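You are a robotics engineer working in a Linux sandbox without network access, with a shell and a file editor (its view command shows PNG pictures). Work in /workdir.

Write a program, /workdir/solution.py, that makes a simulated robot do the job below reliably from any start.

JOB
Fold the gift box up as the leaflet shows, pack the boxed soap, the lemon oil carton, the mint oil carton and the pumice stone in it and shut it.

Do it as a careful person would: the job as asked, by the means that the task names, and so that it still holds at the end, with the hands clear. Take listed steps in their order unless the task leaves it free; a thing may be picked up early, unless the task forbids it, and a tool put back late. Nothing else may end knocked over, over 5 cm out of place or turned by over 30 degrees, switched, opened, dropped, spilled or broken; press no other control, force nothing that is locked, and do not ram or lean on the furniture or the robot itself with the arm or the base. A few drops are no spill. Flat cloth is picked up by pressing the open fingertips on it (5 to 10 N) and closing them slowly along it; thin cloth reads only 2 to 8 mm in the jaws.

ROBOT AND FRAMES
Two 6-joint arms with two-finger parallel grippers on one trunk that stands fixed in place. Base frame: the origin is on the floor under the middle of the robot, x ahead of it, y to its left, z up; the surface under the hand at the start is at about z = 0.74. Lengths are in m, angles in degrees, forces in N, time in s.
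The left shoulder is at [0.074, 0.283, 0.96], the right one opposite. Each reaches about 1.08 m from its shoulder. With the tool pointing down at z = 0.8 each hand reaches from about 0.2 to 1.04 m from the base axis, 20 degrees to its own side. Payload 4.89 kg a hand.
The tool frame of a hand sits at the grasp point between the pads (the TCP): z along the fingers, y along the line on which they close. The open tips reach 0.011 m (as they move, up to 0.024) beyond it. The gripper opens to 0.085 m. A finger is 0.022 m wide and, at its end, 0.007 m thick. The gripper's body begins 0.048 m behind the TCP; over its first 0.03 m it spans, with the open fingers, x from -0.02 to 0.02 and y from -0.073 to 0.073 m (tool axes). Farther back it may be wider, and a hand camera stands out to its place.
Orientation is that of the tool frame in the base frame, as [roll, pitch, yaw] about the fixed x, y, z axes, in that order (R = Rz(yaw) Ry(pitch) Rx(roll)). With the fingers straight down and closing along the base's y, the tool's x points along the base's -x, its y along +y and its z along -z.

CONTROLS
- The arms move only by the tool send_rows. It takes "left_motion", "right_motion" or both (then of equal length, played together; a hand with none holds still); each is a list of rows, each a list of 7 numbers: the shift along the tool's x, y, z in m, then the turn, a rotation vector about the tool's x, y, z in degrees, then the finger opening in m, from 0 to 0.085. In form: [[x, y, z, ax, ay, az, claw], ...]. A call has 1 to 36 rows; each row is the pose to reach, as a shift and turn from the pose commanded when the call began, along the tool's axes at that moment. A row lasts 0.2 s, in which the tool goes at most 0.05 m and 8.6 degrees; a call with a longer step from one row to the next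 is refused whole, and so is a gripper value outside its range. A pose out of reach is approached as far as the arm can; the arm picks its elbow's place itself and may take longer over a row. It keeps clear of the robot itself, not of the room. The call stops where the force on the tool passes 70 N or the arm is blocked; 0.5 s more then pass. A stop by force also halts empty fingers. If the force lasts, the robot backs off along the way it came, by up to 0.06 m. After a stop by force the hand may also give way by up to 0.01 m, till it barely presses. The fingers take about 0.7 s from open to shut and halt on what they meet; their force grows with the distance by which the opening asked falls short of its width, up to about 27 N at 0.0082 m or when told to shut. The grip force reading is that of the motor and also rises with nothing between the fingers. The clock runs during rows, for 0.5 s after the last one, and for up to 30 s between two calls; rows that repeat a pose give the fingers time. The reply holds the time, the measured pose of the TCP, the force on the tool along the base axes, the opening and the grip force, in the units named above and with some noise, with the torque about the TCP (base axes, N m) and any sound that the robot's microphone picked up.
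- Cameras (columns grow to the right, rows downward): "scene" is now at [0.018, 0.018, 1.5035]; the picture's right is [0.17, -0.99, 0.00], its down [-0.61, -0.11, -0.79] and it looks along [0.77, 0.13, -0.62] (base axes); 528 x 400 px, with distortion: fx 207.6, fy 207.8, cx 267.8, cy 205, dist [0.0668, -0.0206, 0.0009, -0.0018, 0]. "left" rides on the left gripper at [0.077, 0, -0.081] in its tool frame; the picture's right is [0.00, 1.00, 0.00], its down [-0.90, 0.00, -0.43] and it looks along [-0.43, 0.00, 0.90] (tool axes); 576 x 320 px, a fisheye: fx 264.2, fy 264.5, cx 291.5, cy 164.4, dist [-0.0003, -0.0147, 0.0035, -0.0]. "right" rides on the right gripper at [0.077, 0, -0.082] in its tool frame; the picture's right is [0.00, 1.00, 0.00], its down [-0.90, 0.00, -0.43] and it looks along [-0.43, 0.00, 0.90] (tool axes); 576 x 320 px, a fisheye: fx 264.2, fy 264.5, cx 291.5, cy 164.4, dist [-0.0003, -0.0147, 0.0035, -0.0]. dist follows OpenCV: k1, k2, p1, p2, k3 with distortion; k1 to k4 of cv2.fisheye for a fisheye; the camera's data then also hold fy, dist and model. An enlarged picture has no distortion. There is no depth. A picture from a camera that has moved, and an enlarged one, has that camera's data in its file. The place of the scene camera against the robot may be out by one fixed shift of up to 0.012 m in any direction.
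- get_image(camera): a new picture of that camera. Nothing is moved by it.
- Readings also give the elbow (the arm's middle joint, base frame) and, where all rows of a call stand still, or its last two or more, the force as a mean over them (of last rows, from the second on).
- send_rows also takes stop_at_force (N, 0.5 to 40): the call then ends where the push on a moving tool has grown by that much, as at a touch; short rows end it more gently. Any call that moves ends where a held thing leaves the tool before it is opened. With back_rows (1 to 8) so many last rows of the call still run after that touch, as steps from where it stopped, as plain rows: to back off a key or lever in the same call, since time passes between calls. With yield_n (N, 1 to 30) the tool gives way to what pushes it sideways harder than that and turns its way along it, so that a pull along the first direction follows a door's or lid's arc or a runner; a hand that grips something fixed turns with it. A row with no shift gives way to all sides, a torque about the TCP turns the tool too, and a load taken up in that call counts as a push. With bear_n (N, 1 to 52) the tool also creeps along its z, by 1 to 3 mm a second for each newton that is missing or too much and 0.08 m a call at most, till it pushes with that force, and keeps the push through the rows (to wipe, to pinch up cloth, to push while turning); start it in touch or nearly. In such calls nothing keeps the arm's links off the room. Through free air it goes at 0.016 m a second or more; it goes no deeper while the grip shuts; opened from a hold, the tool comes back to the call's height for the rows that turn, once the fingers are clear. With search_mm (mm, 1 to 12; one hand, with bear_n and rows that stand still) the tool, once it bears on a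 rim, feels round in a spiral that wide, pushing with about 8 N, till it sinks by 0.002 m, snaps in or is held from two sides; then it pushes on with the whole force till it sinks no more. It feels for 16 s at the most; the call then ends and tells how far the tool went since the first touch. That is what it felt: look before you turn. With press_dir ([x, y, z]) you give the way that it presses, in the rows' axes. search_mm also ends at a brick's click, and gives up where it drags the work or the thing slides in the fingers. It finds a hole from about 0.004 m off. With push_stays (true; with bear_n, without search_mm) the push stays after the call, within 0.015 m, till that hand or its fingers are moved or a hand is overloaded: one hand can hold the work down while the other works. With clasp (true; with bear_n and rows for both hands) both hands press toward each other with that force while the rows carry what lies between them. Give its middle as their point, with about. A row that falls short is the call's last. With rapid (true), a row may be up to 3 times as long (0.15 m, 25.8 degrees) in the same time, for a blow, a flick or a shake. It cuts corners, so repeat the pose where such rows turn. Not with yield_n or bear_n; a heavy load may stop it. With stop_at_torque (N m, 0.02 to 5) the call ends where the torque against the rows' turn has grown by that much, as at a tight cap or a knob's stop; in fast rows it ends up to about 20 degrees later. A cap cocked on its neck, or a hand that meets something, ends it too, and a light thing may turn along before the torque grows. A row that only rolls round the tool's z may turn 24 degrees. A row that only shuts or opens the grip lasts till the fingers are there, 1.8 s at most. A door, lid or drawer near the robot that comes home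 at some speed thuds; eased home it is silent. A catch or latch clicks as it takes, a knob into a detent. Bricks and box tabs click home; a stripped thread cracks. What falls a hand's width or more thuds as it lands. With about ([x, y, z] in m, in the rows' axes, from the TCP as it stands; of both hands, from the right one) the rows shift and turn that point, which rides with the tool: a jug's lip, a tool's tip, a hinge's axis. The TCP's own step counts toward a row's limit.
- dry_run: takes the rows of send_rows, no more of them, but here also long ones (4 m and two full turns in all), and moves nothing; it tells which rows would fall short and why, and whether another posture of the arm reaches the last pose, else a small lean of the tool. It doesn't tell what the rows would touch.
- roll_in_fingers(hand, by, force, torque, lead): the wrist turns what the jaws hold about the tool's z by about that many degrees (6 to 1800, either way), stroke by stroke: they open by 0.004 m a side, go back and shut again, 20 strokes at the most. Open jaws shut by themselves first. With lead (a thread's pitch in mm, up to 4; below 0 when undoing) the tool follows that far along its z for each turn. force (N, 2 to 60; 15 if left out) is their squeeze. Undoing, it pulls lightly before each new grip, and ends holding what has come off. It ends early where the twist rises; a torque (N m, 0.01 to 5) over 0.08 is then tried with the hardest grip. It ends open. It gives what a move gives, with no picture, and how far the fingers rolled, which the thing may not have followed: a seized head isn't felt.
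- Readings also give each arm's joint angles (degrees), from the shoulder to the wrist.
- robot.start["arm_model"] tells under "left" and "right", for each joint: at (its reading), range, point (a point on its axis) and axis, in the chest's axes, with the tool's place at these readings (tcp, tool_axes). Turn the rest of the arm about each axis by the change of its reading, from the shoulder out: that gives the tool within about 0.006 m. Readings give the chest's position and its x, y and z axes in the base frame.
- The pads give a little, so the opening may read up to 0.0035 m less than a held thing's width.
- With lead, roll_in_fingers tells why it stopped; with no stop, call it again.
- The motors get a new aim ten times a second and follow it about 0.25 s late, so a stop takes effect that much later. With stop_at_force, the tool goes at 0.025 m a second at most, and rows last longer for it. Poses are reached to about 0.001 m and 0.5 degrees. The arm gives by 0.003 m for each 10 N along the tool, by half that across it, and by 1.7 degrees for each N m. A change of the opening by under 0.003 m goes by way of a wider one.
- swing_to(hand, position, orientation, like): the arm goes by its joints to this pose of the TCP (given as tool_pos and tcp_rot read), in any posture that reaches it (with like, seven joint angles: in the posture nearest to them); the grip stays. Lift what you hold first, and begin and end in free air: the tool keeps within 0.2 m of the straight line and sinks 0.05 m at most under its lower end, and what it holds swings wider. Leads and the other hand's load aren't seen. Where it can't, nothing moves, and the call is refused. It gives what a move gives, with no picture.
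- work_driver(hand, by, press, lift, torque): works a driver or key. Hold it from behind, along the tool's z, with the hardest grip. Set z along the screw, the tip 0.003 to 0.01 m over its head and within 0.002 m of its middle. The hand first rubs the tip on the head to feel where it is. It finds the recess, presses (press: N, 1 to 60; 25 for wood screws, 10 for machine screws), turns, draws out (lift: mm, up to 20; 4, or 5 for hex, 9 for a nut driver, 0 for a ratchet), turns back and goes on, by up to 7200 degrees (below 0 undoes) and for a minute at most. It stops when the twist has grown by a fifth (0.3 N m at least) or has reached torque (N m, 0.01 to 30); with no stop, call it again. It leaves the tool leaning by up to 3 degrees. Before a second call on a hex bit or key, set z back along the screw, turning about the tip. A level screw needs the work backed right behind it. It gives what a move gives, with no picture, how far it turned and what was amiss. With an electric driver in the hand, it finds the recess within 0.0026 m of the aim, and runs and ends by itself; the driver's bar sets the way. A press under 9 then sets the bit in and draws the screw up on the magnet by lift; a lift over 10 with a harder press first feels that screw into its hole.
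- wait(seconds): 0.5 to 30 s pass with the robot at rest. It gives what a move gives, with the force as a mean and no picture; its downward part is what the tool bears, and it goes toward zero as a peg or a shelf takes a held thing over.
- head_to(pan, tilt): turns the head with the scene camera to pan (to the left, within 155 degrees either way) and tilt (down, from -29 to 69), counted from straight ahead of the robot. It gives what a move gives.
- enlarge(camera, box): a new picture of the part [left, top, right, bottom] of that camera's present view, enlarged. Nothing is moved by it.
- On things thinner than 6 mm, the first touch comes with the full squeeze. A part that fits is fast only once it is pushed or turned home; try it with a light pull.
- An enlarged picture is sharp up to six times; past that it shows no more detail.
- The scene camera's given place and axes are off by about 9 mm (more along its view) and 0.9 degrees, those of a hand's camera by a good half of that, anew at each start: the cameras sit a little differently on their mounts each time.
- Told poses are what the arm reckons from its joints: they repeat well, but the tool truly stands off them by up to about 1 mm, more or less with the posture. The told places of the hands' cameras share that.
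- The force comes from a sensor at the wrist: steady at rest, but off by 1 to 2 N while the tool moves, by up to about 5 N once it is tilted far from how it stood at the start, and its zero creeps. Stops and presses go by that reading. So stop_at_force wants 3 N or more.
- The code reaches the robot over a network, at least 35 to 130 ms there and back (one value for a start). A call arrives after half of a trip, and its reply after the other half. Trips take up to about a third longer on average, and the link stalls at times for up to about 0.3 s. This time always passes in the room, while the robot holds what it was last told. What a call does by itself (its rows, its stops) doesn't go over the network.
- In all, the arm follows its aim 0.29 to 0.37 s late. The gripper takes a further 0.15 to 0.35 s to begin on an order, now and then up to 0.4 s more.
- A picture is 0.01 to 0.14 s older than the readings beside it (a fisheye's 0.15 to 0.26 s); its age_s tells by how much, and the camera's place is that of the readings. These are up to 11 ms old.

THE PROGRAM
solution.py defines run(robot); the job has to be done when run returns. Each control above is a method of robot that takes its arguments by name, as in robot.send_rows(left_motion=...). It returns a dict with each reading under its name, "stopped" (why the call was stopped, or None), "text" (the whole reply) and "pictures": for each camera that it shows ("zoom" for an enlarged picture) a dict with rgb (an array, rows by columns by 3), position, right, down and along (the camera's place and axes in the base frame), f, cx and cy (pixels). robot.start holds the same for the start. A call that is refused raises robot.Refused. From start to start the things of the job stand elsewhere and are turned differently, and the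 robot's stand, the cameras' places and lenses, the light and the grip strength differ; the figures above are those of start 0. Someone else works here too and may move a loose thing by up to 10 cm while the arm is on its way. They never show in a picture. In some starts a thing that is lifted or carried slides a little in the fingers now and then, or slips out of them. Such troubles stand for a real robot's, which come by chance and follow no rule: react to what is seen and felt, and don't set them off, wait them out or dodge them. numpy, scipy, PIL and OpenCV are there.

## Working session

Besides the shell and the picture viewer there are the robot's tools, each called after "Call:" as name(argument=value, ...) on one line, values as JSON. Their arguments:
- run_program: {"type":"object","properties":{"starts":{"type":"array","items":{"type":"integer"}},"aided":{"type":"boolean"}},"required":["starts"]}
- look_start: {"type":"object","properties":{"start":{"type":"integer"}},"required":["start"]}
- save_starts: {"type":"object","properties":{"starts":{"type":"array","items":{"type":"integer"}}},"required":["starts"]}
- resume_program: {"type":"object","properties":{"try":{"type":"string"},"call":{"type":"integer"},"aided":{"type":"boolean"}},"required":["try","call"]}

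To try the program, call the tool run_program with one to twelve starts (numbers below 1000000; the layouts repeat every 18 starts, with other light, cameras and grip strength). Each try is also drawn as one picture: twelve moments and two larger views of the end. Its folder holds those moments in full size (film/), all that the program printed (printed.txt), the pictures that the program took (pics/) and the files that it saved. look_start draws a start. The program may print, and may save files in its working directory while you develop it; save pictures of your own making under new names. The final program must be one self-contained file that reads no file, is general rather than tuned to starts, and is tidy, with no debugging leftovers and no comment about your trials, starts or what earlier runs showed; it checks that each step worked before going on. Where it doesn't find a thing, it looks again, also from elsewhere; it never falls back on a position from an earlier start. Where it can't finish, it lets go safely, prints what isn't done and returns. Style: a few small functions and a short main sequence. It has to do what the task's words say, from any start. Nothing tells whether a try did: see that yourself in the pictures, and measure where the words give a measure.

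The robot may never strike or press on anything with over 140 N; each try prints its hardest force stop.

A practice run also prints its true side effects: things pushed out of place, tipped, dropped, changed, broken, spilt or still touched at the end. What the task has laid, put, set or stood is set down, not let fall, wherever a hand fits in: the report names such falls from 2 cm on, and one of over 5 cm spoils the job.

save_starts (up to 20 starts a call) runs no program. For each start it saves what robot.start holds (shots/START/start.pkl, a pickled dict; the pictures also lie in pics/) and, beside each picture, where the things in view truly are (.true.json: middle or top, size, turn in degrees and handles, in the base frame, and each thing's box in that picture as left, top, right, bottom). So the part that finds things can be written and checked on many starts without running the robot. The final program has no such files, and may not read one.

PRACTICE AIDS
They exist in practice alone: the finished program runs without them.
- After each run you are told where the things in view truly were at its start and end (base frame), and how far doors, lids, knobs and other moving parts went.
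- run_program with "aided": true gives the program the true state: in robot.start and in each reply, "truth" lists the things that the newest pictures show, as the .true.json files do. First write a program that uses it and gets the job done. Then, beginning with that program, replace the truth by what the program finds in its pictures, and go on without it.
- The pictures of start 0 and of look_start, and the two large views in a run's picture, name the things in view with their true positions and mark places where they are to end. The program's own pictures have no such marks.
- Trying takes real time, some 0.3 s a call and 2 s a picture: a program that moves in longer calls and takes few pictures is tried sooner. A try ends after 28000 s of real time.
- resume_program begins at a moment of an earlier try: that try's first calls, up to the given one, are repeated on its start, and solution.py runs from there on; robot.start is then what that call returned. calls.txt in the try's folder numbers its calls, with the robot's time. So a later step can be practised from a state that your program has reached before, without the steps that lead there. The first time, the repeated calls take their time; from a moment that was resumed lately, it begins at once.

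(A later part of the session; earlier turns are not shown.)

View /workdir/runs/047_start10/film.png

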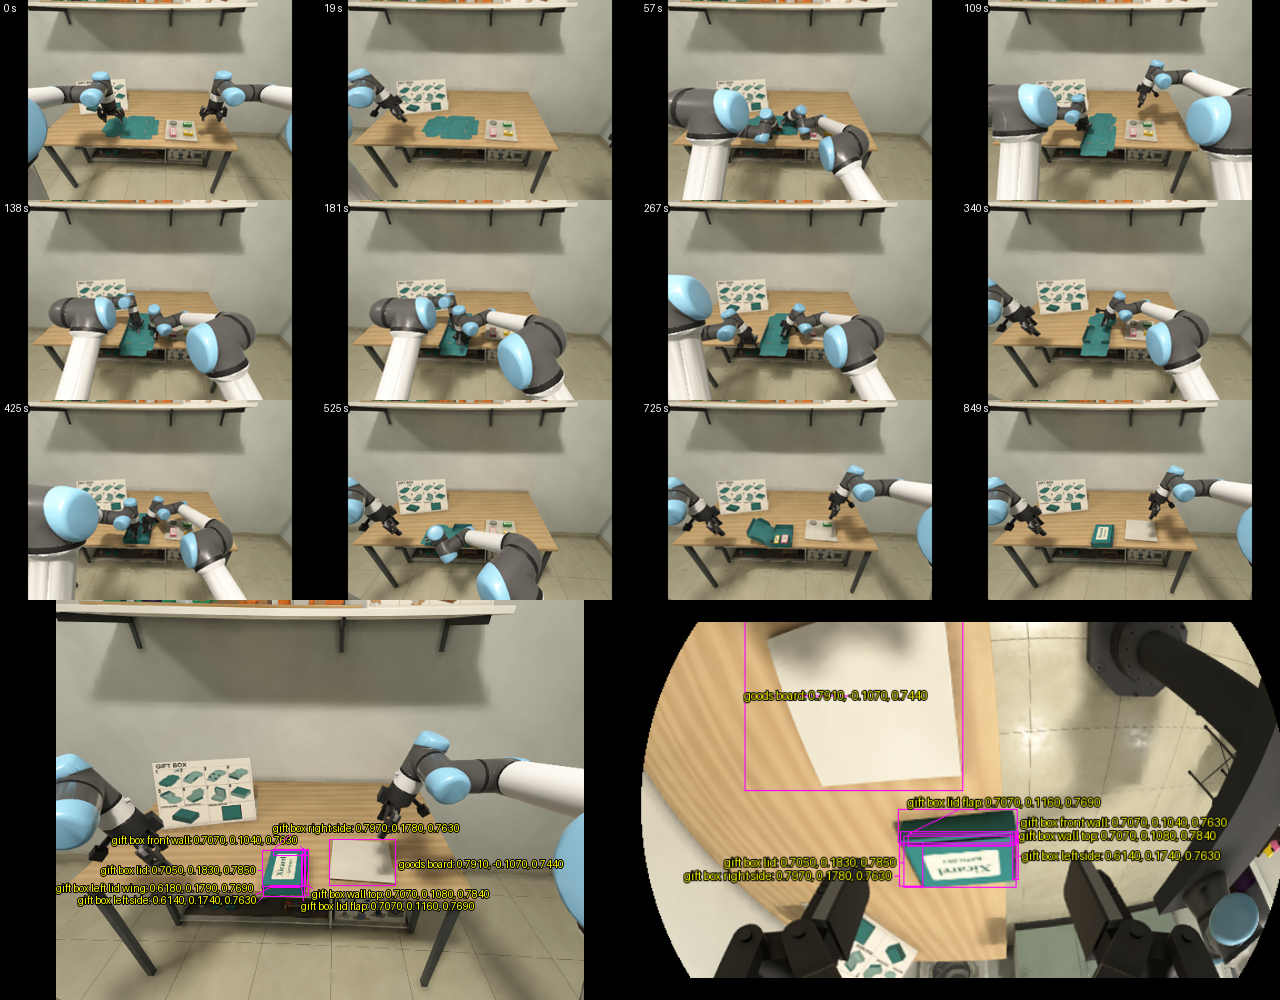

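```bash
cd /workdir; ls; ls src dev; wc -l src/*; cat dev/build.sh dev/opt.py
```

```text
dev
pics
runs
shots
solution.py
src
start0
dev:
build.sh
cam.py
geo.py
lay.py
leaf.png
lib0.py
lib1.py
m1.py
m2.py
m3.py
m_close_ok.py
mont.png
mont.py
o.png
o014.png
o019.png
o023.png
o028.png
ops1.py
ops2.py
ops3.py
ops4.py
opt.py
sheet.py
trace.py
truth_eyes.py
v.py

src:
a_geometry.py
b_paths.py
c_plan.py
d_motion.py
e_actions.py
f_steps.py
g_vision.py
h_main.py
  280 src/a_geometry.py
  129 src/b_paths.py
  149 src/c_plan.py
  199 src/d_motion.py
  249 src/e_actions.py
   68 src/f_steps.py
  331 src/g_vision.py
  203 src/h_main.py
 1608 total
#!/bin/bash
# usage: build.sh [extra dev files]; vision file from $EYES
cd /workdir; cat src/a_*.py src/b_*.py src/c_*.py src/d_*.py src/e_*.py src/f_*.py ${EYES:-src/g_*.py} src/h_*.py "$@" > solution.py; python3 -m py_compile solution.py && rm -rf __pycache__; wc -l solution.py
LIMIT=1800
MAXFAIL=2
```

```bash
cd /workdir; cat src/a_geometry.py src/b_paths.py
```

```text
"""Fold a flat mailer box, pack four goods in it and shut it, with two arms.

Lengths are in mm, angles in degrees.  The world frame is the robot's base frame
with z counted from the table top.  The box frame lies in the middle of the box's
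floor, with x along the front wall and y toward the lid.
"""
import itertools
import re
from collections import namedtuple
from functools import cached_property, partial

import cv2
import numpy as np
from scipy import ndimage
from scipy.signal import correlate
from scipy.spatial import cKDTree
from scipy.spatial.transform import Rotation

HANDS = ("left", "right")
SIDES = {"left": -1, "right": 1}
TABLE = 740.0
CARD = 2.7
X, Y, Z = np.eye(3)


class Trouble(Exception):
    """A step did not go as planned."""


# ---------------------------------------------------------------- geometry

# A hand's pose: the middle between its finger tips, its axes and its opening.
Pose = namedtuple("Pose", "tip axes width")


def cos(angle):
    return np.cos(np.radians(angle))


def sin(angle):
    return np.sin(np.radians(angle))


def bearing(vector):
    return np.degrees(np.arctan2(vector[1], vector[0]))


def wrap(angle, period=360):
    return (angle + period / 2) % period - period / 2


def heading(angle):
    return np.array([cos(angle), sin(angle), 0.0])


def unit(vectors):
    return vectors / np.linalg.norm(vectors, axis=-1, keepdims=True)


def turn(axis, angle):
    return cv2.Rodrigues(np.radians(np.asarray(axis, float) * angle))[0]


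def down(yaw, lean=0.0, toward=None):
    """Axes of a hand that points down with its x along yaw and then leans over."""
    toward = yaw if toward is None else toward
    return turn(heading(toward + 90), lean) @ turn(Z, yaw) @ np.diag([1.0, -1.0, -1.0])


def pose(tip, axes, width=0.0):
    return Pose(np.array(tip, float), axes, width)


def edge_pose(point, axes, width, edge):
    """The pose that puts `edge` (tool axes, from between the tips) on `point`."""
    return pose(np.asarray(point, float) - axes @ np.asarray(edge, float), axes, width)


def backed(at, distance):
    return at._replace(tip=at.tip - at.axes[:, 2] * distance)


def raised(at, height):
    return at._replace(tip=at.tip + Z * height)


def opened(at, width):
    return at._replace(width=width)


def flipped(at):
    """The same grip with the fingers swapped."""
    return at._replace(axes=at.axes * [-1, -1, 1])


def tip_length(width):
    """How far the finger tips reach beyond the TCP."""
    return np.interp(width, [20, 40, 60, 85], [24.2, 22.6, 19.1, 11.2])


class Frame:
    """A rigid placement; called on points, a pose or a frame, it carries them along."""

    def __init__(self, origin=(0, 0, 0), axes=np.eye(3)):
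        self.origin, self.axes = np.array(origin, float), axes

    def __call__(self, thing):
        if isinstance(thing, Pose):
            return Pose(self(thing.tip), self.axes @ thing.axes, thing.width)
        if isinstance(thing, Frame):
            return Frame(self(thing.origin), self.axes @ thing.axes)
        return np.asarray(thing, float) @ self.axes.T + self.origin

    def inverse(self):
        return Frame(-self.origin @ self.axes, self.axes.T)


def on_table(x, y, yaw):
    return Frame((x, y, 0), turn(Z, yaw))


def place_of(frame):
    return np.array([*frame.origin[:2], bearing(frame.axes[:, 0])])


# ---------------------------------------------------------------- the box

Panel = namedtuple("Panel", "parent hinge outward outline")


def mirrored(half):
    return half + [(-x, y) for x, y in half[::-1]]


def cut_pattern():
    """The panels of the flat blank, each after the one it is hinged to."""
    panels = {
        "floor": Panel(None, (0, 0), 0, mirrored([(91.5, -71.6), (91.5, 71.6)])),
        "front": Panel("floor", (0, -71.6), -90, mirrored([(91.5, -71.6), (91.5, -114.6)])),
        "rim": Panel("front", (0, -114.6), -90, mirrored([(89, -114.6), (89, -121.2)])),
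        "inner": Panel("rim", (0, -121.2), -90, mirrored(
            [(87.5, -121.2), (85.5, -163.5), (68, -163.5), (66, -166.5), (35, -166.5), (33, -163.5)])),
        "back": Panel("floor", (0, 71.6), 90, mirrored([(91.5, 71.6), (91.5, 114.5)])),
        "lid": Panel("back", (0, 114.5), 90, mirrored([(87, 114.5), (87, 247.5)])),
        "flap": Panel("lid", (0, 247.5), 90, mirrored([(82, 247.5), (70, 282)])),
    }
    for side, s in SIDES.items():
        for name, parent, hinge, outward, outline in (
            ("side", "floor", (91.5, 0), 90 - 90 * s,
             [(91.5, -68.2), (134.8, -68.2), (134.8, 68.2), (91.5, 68.2)]),
            ("front ear", f"{side} side", (113, -68.2), -90,
             [(93.5, -68.2), (93.5, -124.5), (125, -124.5), (133.3, -106), (133.3, -68.2)]),
            ("back ear", f"{side} side", (113, 68.2), 90,
             [(93.5, 68.2), (93.5, 117), (124, 117), (133.3, 99), (133.3, 68.2)]),
            ("wing", "lid", (87, 191), 90 - 90 * s,
             [(87, 119), (97, 122), (110, 135), (122, 157), (122, 226), (87, 240)]),
        ):
            panels[f"{side} {name}"] = Panel(parent, (s * hinge[0], hinge[1]), outward,
                                             [(s * x, y) for x, y in outline])
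    return panels


PANELS = cut_pattern()
FLAT = dict.fromkeys(PANELS, 0.0)


def fold(angles):
    """For each panel, the frame that takes it from the flat blank to these crease angles."""
    frames = {None: Frame()}
    for name, panel in PANELS.items():
        hinge = np.array([*panel.hinge, CARD / 2])
        axes = turn(heading(panel.outward - 90), angles[name])
        frames[name] = frames[panel.parent](Frame(hinge - axes @ hinge, axes))
    return frames


def beads(corners, spacing):
    """Points along a closed outline, no farther apart than `spacing`."""
    corners = np.array(corners, float)
    return np.vstack([np.linspace(a, b, int(np.linalg.norm(b - a) / spacing) + 1, endpoint=False)
                      for a, b in zip(corners, np.roll(corners, -1, axis=0))])


def dots(outline):
    """Points all over a panel."""
    border = beads([(x, y, CARD / 2) for x, y in outline], 20)
    middle = border.mean(0)
    return np.vstack([border, (middle + 0.65 * (border - middle))[::2], (middle + 0.3 * (border - middle))[::4]])


DOTS = {name: dots(panel.outline) for name, panel in PANELS.items()}


def card_points(angles):
    """Points on all panels, in the box frame."""
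    frames = fold(angles)
    return np.vstack([frames[name](points) for name, points in DOTS.items()])


# ---------------------------------------------------------------- the goods

BOARD = 9.0
Good = namedtuple("Good", "size rounding slot")
GOODS = {
    "boxed soap": Good((72, 46, 26), 2, (-37, -19)),
    "lemon oil carton": Good((68, 30, 30), 2, (-41, 34)),
    "mint oil carton": Good((68, 30, 30), 2, (41, 34)),
    "pumice stone": Good((58, 38, 23), 15, (43, -19)),
}


def block_points(size):
    """Points on the sides of a block that stands on its frame's origin."""
    rim = beads(mirrored([(size[0] / 2, -size[1] / 2), (size[0] / 2, size[1] / 2)]), 10)
    return np.array([(x, y, z) for x, y in rim for z in (size[2] / 2, size[2])])


# ---------------------------------------------------------------- the arms

SHOULDER = {"left": np.array([60.0, 420.0, 960 - TABLE]), "right": np.array([60.0, -420.0, 960 - TABLE])}
UPPER_ARM, FOREARM, WRIST_SIDE, WRIST_LINK, HAND_LENGTH = 425.0, 392.0, 134.0, 100.0, 242.0

# Balls that cover a hand and its wrist: x, y, z from the TCP and the radius.
HAND_BALLS = np.array([
    [0, 0, -44, 26], [0, 42, -48, 25], [0, -42, -48, 25], [0, 0, -90, 40], [0, 0, -135, 43],
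    [0, 0, -185, 48], [80, 0, -78, 25], [52, 0, -85, 15], [-38, 0, -76, 26], [0, 0, -242, 62]], float)
BALL_RADII = np.r_[[11, 11, 15, 15], HAND_BALLS[:, 3], [62] * 7, [80] * 3]

Posture = namedtuple("Posture", "slack roll balls")


def wrist_axes(hand, wrist, along):
    """For a wrist point and a tool direction: the arm's sideways axis and its last link."""
    offset = (wrist - SHOULDER[hand]) * [1, 1, 0]
    distance = np.maximum(np.linalg.norm(offset, axis=-1), WRIST_SIDE + 1)
    pan = np.arctan2(offset[..., 1], offset[..., 0]) - SIDES[hand] * np.arcsin(WRIST_SIDE / distance)
    across = np.stack([-np.sin(pan), np.cos(pan), 0 * pan], axis=-1)
    return across, unit(np.cross(along, across))


def posture(hand, at):
    """Spare reach, the last joint's angle and the covering balls for one pose or a stack of them."""
    width = np.asarray(at.width, float)[..., None]
    x, y, z = (at.axes[..., i] for i in range(3))
    tcp = at.tip - z * tip_length(width)
    wrist = tcp - z * HAND_LENGTH
    across, link = wrist_axes(hand, wrist, z)
    joint = wrist - link * WRIST_LINK
    span = joint - across * SIDES[hand] * WRIST_SIDE - SHOULDER[hand]
    length = np.linalg.norm(span, axis=-1, keepdims=True)
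    ahead = (length ** 2 + UPPER_ARM ** 2 - FOREARM ** 2) / (2 * length)
    elbow = unit(span) * ahead + np.cross(unit(span), across) * np.sqrt(np.maximum(UPPER_ARM ** 2 - ahead ** 2, 0))
    balls = [at.tip + y * s * (width / 2 + out) - z * back for out, back in ((2, 11), (8, 30)) for s in (-1, 1)]
    balls += [tcp + at.axes @ ball[:3] for ball in HAND_BALLS]
    balls += [joint - link * 15, wrist - link * 50, joint - across * SIDES[hand] * 67]
    balls += [SHOULDER[hand] + span + (elbow - span) * part for part in (0, 0.25, 0.5, 0.75)]
    balls += [SHOULDER[hand] + elbow + across * SIDES[hand] * 10]
    balls += [SHOULDER[hand] + elbow * part + across * SIDES[hand] * 138 for part in (1, 0.7)]
    roll = np.degrees(np.arctan2(np.sum(np.cross(x, link) * z, axis=-1), -np.sum(x * link, axis=-1)))
    return Posture(UPPER_ARM + FOREARM - length[..., 0], roll, np.stack(balls, axis=-2))


def rolled_to(hand, tip, along, roll, width):
    """The pose with this tool direction and this angle of the last joint."""
    link = wrist_axes(hand, tip - along * (tip_length(width) + HAND_LENGTH), along)[1]
    x = turn(along, roll) @ -link
    return pose(tip, np.column_stack([x, np.cross(along, x), along]), width)


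def stack(poses):
    return Pose(*(np.array(column) for column in zip(*poses)))


def pick(poses, index):
    return Pose(*(column[index] for column in poses))


def carried(frame, poses):
    """A stack of poses, carried along by a frame."""
    return Pose(frame(poses.tip), frame.axes @ poses.axes, poses.width)


# ---------------------------------------------------------------- hand paths, in the box frame

LIFT_WIDTH = 40.0
FINGER_HALF = 11.0
SKEW = 4.0


def panel_frame(name):
    """On the panel's crease, with x toward its free edge."""
    panel = PANELS[name]
    return on_table(*panel.hinge, panel.outward)


def corner_at(x, z, side, roll=0.0, yaw=0.0, lean=0.0, height=0.0):
    """Open fingers before a panel's free edge, with the inner corner of one of them at x, z."""
    axes = turn(Y, lean) @ turn(Z, yaw) @ turn(X, roll) @ down(0)
    return edge_pose((x, 26 * side, z), axes, LIFT_WIDTH, (-FINGER_HALF, -26 * side, -height))


def lift_path(length, edge, level):
    """One finger presses on the edge and drags it up; then the other, still low, gets under it."""
    def pressing(rise):
        return edge - 4 - length + np.sqrt(length ** 2 - rise ** 2)
    path = [corner_at(edge - 3.5, level, 1, yaw=SKEW)] * 2
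    path += [corner_at(pressing(rise), level + rise, 1, 1.1 * rise, SKEW) for rise in (2.5, 5, 7.5, 10)]
    return path + [corner_at(pressing(10) + back, level + 10, 1, 11, yaw)
                   for yaw, back in ((2, 0), (0, 0), (-2, 1), (-SKEW, 3))]


def carry_path(length, edge, level):
    """The lifted edge rides on the second finger while the hand squares up and leans out."""
    first, last = (16, 60) if length < 60 else (8, 40)
    path = []
    for part in np.linspace(0, 1, 11):
        angle = first + part * (last - first)
        radius = length - 3.5 + part * (2.2 if length < 60 else -5.5)
        skew = min(1, 2.2 * (1 - part))
        path.append(corner_at(edge - length + radius * cos(angle), level + radius * sin(angle), -1,
                              11 * skew, -SKEW * skew, min(25, 4 + 44 * part), 9))
    return path


def push_pose(length, angle, shift=0.0):
    """Both finger tips on the outer face of a panel that stands at this angle."""
    radius = min(length - 9, 80)
    return corner_at(shift + radius * cos(angle) + CARD / 2 * sin(angle),
                     CARD / 2 + radius * sin(angle) - CARD / 2 * cos(angle), -1, lean=25)


def ear_pose(s, t, x, y, z, lean=0.0, width=0.0):
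    """At the ear on side s and end t, with the inner finger's pad at x."""
    return pose((s * (x + width / 2), t * y, z), down(-90, lean, 90 - 90 * s), width)


def ear_sweep(s, t, angle):
    """The inner finger bends the ear to this angle; the outer one backs the side wall."""
    x = 90 - 34 * sin(angle)
    return ear_pose(s, t, x, 80.5 + 34 * cos(angle), 15, 0, np.interp(angle, [110, 135], [104, 96]) - x)


def ear_paths(s, t):
    """The way down beside an ear, the push that turns it in, the overbending and the way out."""
    approach = [ear_pose(s, t, 128, 108, 75, 20), ear_pose(s, t, 125, 108, 12, 20)]
    push = [ear_pose(s, t, *at) for at in ((100, 108, 12, 20), (82, 108, 12, 20), (66, 100, 12, 12), (60, 90, 14))]
    bend = [ear_pose(s, t, 56, 89, 15, 0, 48)] * 3 + [ear_sweep(s, t, angle) for angle in range(90, 151, 6)]
    leave = [ear_sweep(s, t, angle) for angle in (138, 126, 114, 102, 90, 80)] + [ear_pose(s, t, 56, 90, 75, 0, 48)]
    return approach, push, bend, leave


def roll_pose(y, z, lean, width, edge=0.0):
    """Fingers across the front wall, with a tip edge of the inner one at y, z."""
    return edge_pose((0, y, z), down(0, lean, -90), width, (0, -width / 2 - edge, 0))


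def roll_paths():
    """The front wall up, the inner wall over, and both squeezed together."""
    rise = [roll_pose(-73.1 - 80 * cos(angle), 1.4 + 80 * sin(angle), 30, 40, 7)
            for angle in (28, 35, 45, 55, 65, 75, 85, 92)]
    over = [roll_pose(-71.6 + np.interp(angle, [45, 80], [2, -2]) + 39 * sin(angle) - 1.4 * cos(angle),
                      44.4 + 39 * cos(angle) + 1.4 * sin(angle), np.interp(angle, [15, 80], [30, 10]), 40, 7)
            for angle in (15, 30, 45, 60, 70, 80)]
    squeeze = [roll_pose(y, z, lean, y + outer) for y, z, lean, outer in (
        (-42, 44, 8, 80), (-42, 38, 4, 80), (-42, 32, 0, 80), (-42, 26, 0, 77), (-43, 20, 0, 75), (-44, 15, 0, 74),
        (-48, 13, 0, 73), (-52, 13, 0, 73), (-56, 14, 0, 73), (-60, 15, 0, 73), (-64, 16, 0, 73))]
    return [roll_pose(-168, 85, 30, 40, 7), roll_pose(-165, 38, 30, 40, 7)], rise, over, squeeze


def lid_frames(back, lid, flap=0.0):
    frames = fold({**FLAT, "back": back, "lid": lid, "flap": flap})
    return frames["lid"], frames["flap"]


def wing_grip(s, back, width=0.0):
    """Pinching a lid wing while the back wall stands at this angle."""
    return lid_frames(back, 0)[0](pose((88.5 * s, 194.5, 15.4), down(90, 45), width))


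def lid_push(back, lid, distance, lean, width=70.0):
    """The upper of two open fingers on the lid's outer face, this far from its crease."""
    point = lid_frames(back, lid)[0]((0, 114.5 + distance, 0))
    return edge_pose(point, down(180, lean, 90), width, (0, -width / 2, 0))


def lid_straddle(lid, width, backing=(0, 72.0, 36.0)):
    """One finger on the lid and the other behind the back wall."""
    frame = lid_frames(90, lid)[0]
    offset, along = backing - frame((0, 114.5, 0)), frame.axes[:, 1]
    distance = offset @ along + np.sqrt(width ** 2 - offset @ offset + (offset @ along) ** 2)
    span = along * distance - offset
    return lid_push(90, lid, distance, np.degrees(np.arctan2(span[2], -span[1])), width)


def front_push(point, lean):
    """Shut fingers that lean out over the front, with their leading edge on a point."""
    return edge_pose(point, down(-90, lean), 0, (-FINGER_HALF, 0, 0))


def flap_push(lid, flap, radius, gap=0.0):
    return front_push(lid_frames(90, lid, flap)[1]((0, 247.5 + radius, -gap)), 18)


def lid_paths():
    """The way in under the resting lid, and the push that takes it over the box."""
    behind = pose((0, 300, 70), down(180, 60, 90), 70)
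    over = [lid_push(*at) for at in ((36, 0, 120, 60), (50, 0, 115, 60), (70, 3, 110, 58),
                                     (88, 6, 100, 55), (90, 15, 75, 52), (90, 25, 62, 50))]
    return [raised(behind, 50), behind], over + [lid_straddle(lid, 70) for lid in (40, 50, 58, 62)]
```

```bash
cd /workdir; cat src/c_plan.py src/d_motion.py
```

```text
# ---------------------------------------------------------------- planning

# One step of the job.  `leads` and `helpers` list the ways the two hands can do it, each as a
# stack of key poses; `support` are the points of the box that have to rest on the table.
Step = namedtuple("Step", "name action check result leads helpers support hands")
Choice = namedtuple("Choice", "margin hand lead helper")
NO_CHOICE = Choice(-np.inf, None, None, None)
AMPLE = 30.0


def other(hand):
    return HANDS[1 - HANDS.index(hand)]


def both_ways(keys):
    """A path as it is and with the fingers swapped."""
    return [stack(keys), stack([flipped(at) for at in keys])]


def gaps(balls, points):
    """How far each ball is from the nearest of the points in a tree."""
    return points.query(balls, distance_upper_bound=160)[0] - BALL_RADII[:balls.shape[-2]]


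def gap_between(balls, others):
    """The least gap from one hand's balls, in all their poses, to each set of the other's."""
    first, second = balls.reshape(-1, 3), others.reshape(-1, 3)
    apart = np.sqrt(np.maximum(np.sum(second ** 2, 1)[:, None] + np.sum(first ** 2, 1) - 2 * second @ first.T, 0))
    apart = (apart - np.resize(BALL_RADII, len(first))).min(1) - np.resize(BALL_RADII, len(second))
    return apart.reshape(len(others), -1).min(1)


def holds(spots, shapes):
    """Poses in which a hand can press on one of the spots, clear of the card in all these shapes."""
    poses = [edge_pose(spot, down(toward, lean), 0, (FINGER_HALF, 0, 0))
             for lean in (28, 14, 42) for spot in spots for toward in range(0, 360, 30)]
    poses = stack([way for at in poses for way in (at, flipped(at))])
    card = np.vstack([card_points(shape) for shape in shapes])
    clear = gaps(posture("left", poses).balls[:, :14], cKDTree(card[card[:, 2] > spots[0][2] + 5])).min(1) > 2
    return pick(poses, (clear, None))


def difference(start, end):
    """From one place of the box to another, turning the short way."""
    change = np.array(end - start, float)
    change[..., 2] = wrap(change[..., 2])
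    return change


def effort(start, end):
    return np.linalg.norm(difference(start, end) / [100, 100, 30], axis=-1)


class Room:
    """The table's near edge and what stands on the table."""

    def __init__(self, normal, offset, obstacles):
        self.normal, self.offset = np.array([*normal, 0.0]), offset
        self.obstacles, self.tall = cKDTree(obstacles), obstacles[obstacles[:, 2] > 50]
        self.ground = cKDTree(obstacles[obstacles[:, 2] == 0, :2])

    def depth(self, points):
        """How far points lie behind the table's edge."""
        return points @ self.normal - self.offset

    def freedom(self, hand, poses, obstacles=None):
        """For paths of key poses: the least margin to the arm's limits and the room, and the balls."""
        slack, roll, balls = posture(hand, poses)
        margin = np.minimum(slack - 12, 2 * (171 - abs(roll))).min(-1)
        margin[np.ptp(roll, axis=-1) > 150] = -np.inf
        margin[(balls[..., 4:, 2] - BALL_RADII[4:]).min((-1, -2)) < 2] = -np.inf
        open_ways = margin > 0
        if open_ways.any():
            apart = gaps(balls[open_ways], self.obstacles if obstacles is None else obstacles)
            margin[open_ways] = np.minimum(margin[open_ways], apart.min((-1, -2)))
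        return np.minimum(margin, AMPLE), balls

    def choose(self, step, box):
        """The hands and the variants that do a step with most to spare."""
        best, footing = NO_CHOICE, self.depth(box(step.support)).min() + 20
        for hand in step.hands if footing > 0 else ():
            margins, balls = self.freedom(hand, carried(box, step.leads))
            margins = np.minimum(margins, footing)
            if margins.max() <= max(best.margin, 0):
                continue
            if step.helpers is None:
                best = Choice(margins.max(), hand, margins.argmax(), None)
                continue
            spare, helper_balls = self.freedom(other(hand), carried(box, step.helpers))
            for lead in np.flatnonzero(margins > 0):
                ways = np.flatnonzero(spare > max(best.margin, 0))
                if margins[lead] > best.margin and len(ways):
                    apart = gap_between(balls[lead], helper_balls[ways])
                    total = np.minimum(np.minimum(spare[ways], apart), margins[lead])
                    if total.max() > best.margin:
                        best = Choice(total.max(), hand, lead, ways[total.argmax()])
        return best

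    def places(self, outline):
        """Places and turns for the box, all over the free near part of the table."""
        along = np.cross(Z, self.normal)
        spots = [self.normal * (self.offset + depth) + along * shift
                 for depth in range(80, 260, 20) for shift in range(-500, 501, 25)]
        places = np.array([(*spot[:2], yaw) for spot in spots for yaw in range(-180, 180, 15)
                           if all(np.hypot(*(spot - SHOULDER[hand])[:2]) < 1120 for hand in HANDS)])
        return places[self.elbow_room(places, outline) > 20]

    def elbow_room(self, places, outline):
        """For each place of the box, the gap from its outline to the things on the table."""
        places = np.atleast_2d(places)
        c, s = cos(places[:, 2:]), sin(places[:, 2:])
        x, y = outline[:, 0], outline[:, 1]
        points = np.stack([places[:, :1] + c * x - s * y, places[:, 1:2] + s * x + c * y], axis=-1)
        return self.ground.query(points, distance_upper_bound=80)[0].min(1)

    def margins(self, steps, place, needed):
        """The margins of as many steps in a row as can be done at a place."""
        margins = (self.choose(step, on_table(*place)).margin for step in steps)
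        return list(itertools.takewhile(lambda margin: margin >= needed, margins))

    def work_place(self, steps, outline, now):
        """The place where most steps in a row can be done, and their margins there."""
        places = self.places(outline)
        best = (0, -np.inf, None, [])
        for place in places[np.argsort(effort(now, places))]:
            needed = best[1] + effort(now, place)
            if not best[0] or self.margins(steps[best[0]:][:1], place, 10) or (
                    needed < AMPLE and self.margins(steps[best[0] - 1:][:1], place, needed)):
                margins = self.margins(steps, place, 10)
                score = (len(margins), min(margins, default=-np.inf) - effort(now, place))
                if score > best[:2]:
                    best = (*score, place, margins)
        if not best[0]:
            raise Trouble("there is no place within reach for it")
        return best[2:]

    def slide_toward(self, outline, now, goal):
        """The end of the first leg of a way along which the box can slide to the goal."""
        needed = min(15, self.elbow_room(now, outline)[0] - 2)
        places = self.places(outline)
        places = places[effort(now, places) > 0.3]
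        for via in [goal, *places[np.argsort(effort(now, places) + effort(places, goal))]]:
            way = [start + part * difference(start, end) for start, end in ((now, via), (via, goal))
                   for part in np.linspace(0, 1, 12)]
            if self.elbow_room(way, outline).min() >= needed:
                return via
        raise Trouble("there is no room to slide the box")


# ---------------------------------------------------------------- moving the arms

def between(start, end, part):
    twist = Rotation.from_matrix(start.axes.T @ end.axes).as_rotvec()
    return Pose(start.tip + part * (end.tip - start.tip), start.axes @ Rotation.from_rotvec(part * twist).as_matrix(),
                start.width + part * (end.width - start.width))


def tcp(at):
    return at.tip - at.axes[:, 2] * tip_length(at.width)


def rows_needed(start, end, stride):
    shift = max(np.linalg.norm(end.tip - start.tip), np.linalg.norm(tcp(end) - tcp(start)))
    twist = np.degrees(Rotation.from_matrix(start.axes.T @ end.axes).magnitude())
    return max(1, int(np.ceil(max(shift / stride, twist / min(8, 2 * stride)) - 1e-6)))


def row(start, end):
    twist = Rotation.from_matrix(start.axes.T @ end.axes).as_rotvec(degrees=True)
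    shift = (tcp(end) - tcp(start)) @ start.axes / 1000
    return [float(value) for value in (*shift, *twist, np.clip(end.width, 0, 85) / 1000)]


class Arms:
    """Sends paths to the robot and keeps track of the poses it has been told."""

    def __init__(self, robot):
        self.robot, self.reply, self.heard = robot, robot.start, ""
        self.things = cKDTree([(0, 0, -TABLE)])
        self.told = {hand: pose(Z, None, min(85, self.width(hand))) for hand in HANDS}
        self.told = {hand: self.measured(hand) for hand in HANDS}

    def width(self, hand):
        return 1000 * self.reply[f"{hand}_width"]

    def force(self, hand):
        return np.array(self.reply.get(f"{hand}_mean force") or self.reply[f"{hand}_ft_force"])

    def measured(self, hand):
        axes = Rotation.from_euler("xyz", self.reply[f"{hand}_tcp_rot"], degrees=True).as_matrix()
        width = self.told[hand].width
        return pose(1000 * np.array(self.reply[f"{hand}_tool_pos"]) - Z * TABLE + axes[:, 2] * tip_length(width),
                    axes, width)

    def wait(self, seconds):
        self.reply = self.robot.wait(seconds=seconds)

    def move(self, paths, stride, carrying=False, **options):
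        """Plays equally long paths, at most `stride` mm a row.  Tells whether a touch ended them."""
        rows, last = {hand: [] for hand in paths}, dict(self.told)
        for ends in zip(*paths.values()):
            count = max(rows_needed(last[hand], end, stride) for hand, end in zip(paths, ends))
            for hand, end in zip(paths, ends):
                rows[hand] += [between(last[hand], end, part / count) for part in range(1, count + 1)]
                last[hand] = end
        while all(rows.values()):
            sent = {hand: rest[:36] for hand, rest in rows.items()}
            self.reply = self.robot.send_rows(**options, **{
                f"{hand}_motion": [row(self.told[hand], at) for at in part] for hand, part in sent.items()})
            self.heard += str(self.reply.get("heard") or "")
            self.told.update({hand: part[-1] for hand, part in sent.items()})
            stopped = self.reply["stopped"]
            if stopped:
                return self.after_stop(stopped, rows, stride, carrying, options)
            if "out of reach" in self.reply["text"]:
                self.told = {hand: self.measured(hand) for hand in HANDS}
                raise Trouble("a pose was out of reach")
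            rows = {hand: rest[36:] for hand, rest in rows.items()}
        return False

    def after_stop(self, stopped, rows, stride, carrying, options):
        """Card that slides off the fingers also stops a call; then the rest of it is played."""
        done = re.search(r"row (\d+)", stopped)
        done = int(done.group(1)) if done else 1
        for hand, rest in rows.items():
            self.told[hand] = rest[min(done, len(rest)) - 1]
        self.told = {hand: self.measured(hand) for hand in HANDS}
        if "as was asked" in stopped:
            return True
        if carrying or "left the tool" not in stopped:
            raise Trouble(stopped)
        return self.move({hand: rest[min(done, len(rest) - 1):] for hand, rest in rows.items()}, stride, **options)

    def press(self, hand, direction, newtons, path, stride=20, **options):
        """Pushes with a set force all along a path."""
        self.move({hand: path}, stride, bear_n=newtons,
                  press_dir=[float(value) for value in direction @ self.told[hand].axes], **options)
        self.told[hand] = self.measured(hand)

    def settle(self, hand):
        """In free air, where a hand follows its orders, takes out what pressing has added to them."""
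        told, measured = self.told[hand], self.measured(hand)
        part = 0.9 if np.linalg.norm(measured.tip - told.tip) > 1.5 else 0.3
        self.told[hand] = between(told, measured, part)

    def balls(self, hand):
        return posture(hand, self.told[hand]).balls

    def travel(self, hand, end, carrying=False):
        """Draws a hand back from among the things, then goes round them and the other arm."""
        start = backed(self.told[hand], 75) if self.told[hand].tip[2] < 60 else self.told[hand]
        path = free_way(hand, start, end, self.things, self.balls(other(hand)), 35 if carrying else 18)
        self.move({hand: [between(self.told[hand], start, 0.3), start] + path}, 45, carrying)
        self.settle(hand)


class Hand:
    """One arm, commanded in some frame.  In the odd ways of a step its fingers are swapped."""

    def __init__(self, arms, name, frame, way=0):
        self.arms, self.name, self.frame, self.way, self.flip = arms, name, frame, way, way % 2

    def within(self, frame):
        return Hand(self.arms, self.name, self.frame(frame), self.way)

    def world(self, path):
        return [self.frame(flipped(at) if self.flip else at) for at in path]

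    def local(self, at):
        return self.frame.inverse()(flipped(at) if self.flip else at)

    def where(self):
        return self.local(self.arms.measured(self.name))

    def force(self):
        return self.arms.force(self.name) @ self.frame.axes

    def go(self, path, stride, **options):
        return self.arms.move({self.name: self.world(path)}, stride, **options)

    def fly(self, path, stride=20, **options):
        """A move that ends in free air."""
        self.go(path, stride, **options)
        self.arms.settle(self.name)

    def travel(self, at, **options):
        self.arms.travel(self.name, *self.world([at]), **options)

    def touch(self, at, stride, newtons=3):
        """Goes toward a pose and tells whether something stopped it."""
        return self.go([at], stride, stop_at_force=newtons)

    def press(self, direction, newtons, seconds, **options):
        still = [self.arms.told[self.name]] * round(5 * seconds)
        self.arms.press(self.name, self.frame.axes @ direction, newtons, still, **options)

    def grip(self, width):
        """Sets the opening, with the TCP kept still, and returns what it then reads."""
        at = self.arms.told[self.name]
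        at = pose(tcp(at) + at.axes[:, 2] * tip_length(width), at.axes, width)
        self.arms.move({self.name: [at] * 5}, 20)
        return self.arms.width(self.name)


def sweep(hand, stops):
    """Poses from stop to stop, with the last joint turning evenly and so within its range."""
    path = []
    for start, end in zip(stops, stops[1:]):
        rolls = posture(hand, stack([start, end])).roll
        tilt = np.degrees(np.linalg.norm(end.axes[:, 2] - start.axes[:, 2]))
        count = int(max(np.linalg.norm(end.tip - start.tip) / 36, (np.ptp(rolls) + tilt) / 7)) + 1
        for part in np.arange(1, count + 1) / count:
            def mix(first, second):
                return first + part * (second - first)
            path.append(rolled_to(hand, mix(start.tip, end.tip), unit(mix(start.axes[:, 2], end.axes[:, 2])),
                                  mix(*rolls), mix(start.width, end.width)))
    return path


def free_way(hand, start, end, things, other_balls, wanted):
    """A path through the air that keeps clear of the things, the table and the other arm."""
    def clearance(poses):
        slack, _, balls = posture(hand, poses)
        return np.min([slack + 5, gaps(balls, things).min(1), gap_between(other_balls, balls),
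                       (balls[..., 2] - BALL_RADII).min(1)], axis=0)

    at_ends = clearance(stack([start, end]))
    random, tried = np.random.default_rng(0), []
    for attempt in range(200):
        stops = [start, end]
        if attempt:
            homeward = unit((SHOULDER[hand] - end.tip) * [1, 1, 0])
            spread = min(20 + 3 * attempt, 130)
            detours = [random.normal(0, spread, 3) * [1, 1, 0.5] + (Z + homeward / 2) * spread for _ in stops]
            stops[1:1] = [at._replace(tip=at.tip + detour) for at, detour in zip(stops, detours)]
        path = sweep(hand, stops)
        poses = stack(path)
        from_ends = np.linalg.norm(poses.tip[:, None] - [start.tip, end.tip], axis=-1)
        needed = np.minimum(wanted, (at_ends - 3 + 0.15 * from_ends).min(1))
        tried.append(((clearance(poses) - needed).min(), path))
        if tried[-1][0] >= 0:
            break
    spare, path = max(tried, key=lambda option: option[0])
    if spare < -10:
        raise Trouble(f"there is no free way for the {hand} hand")
    return path
```

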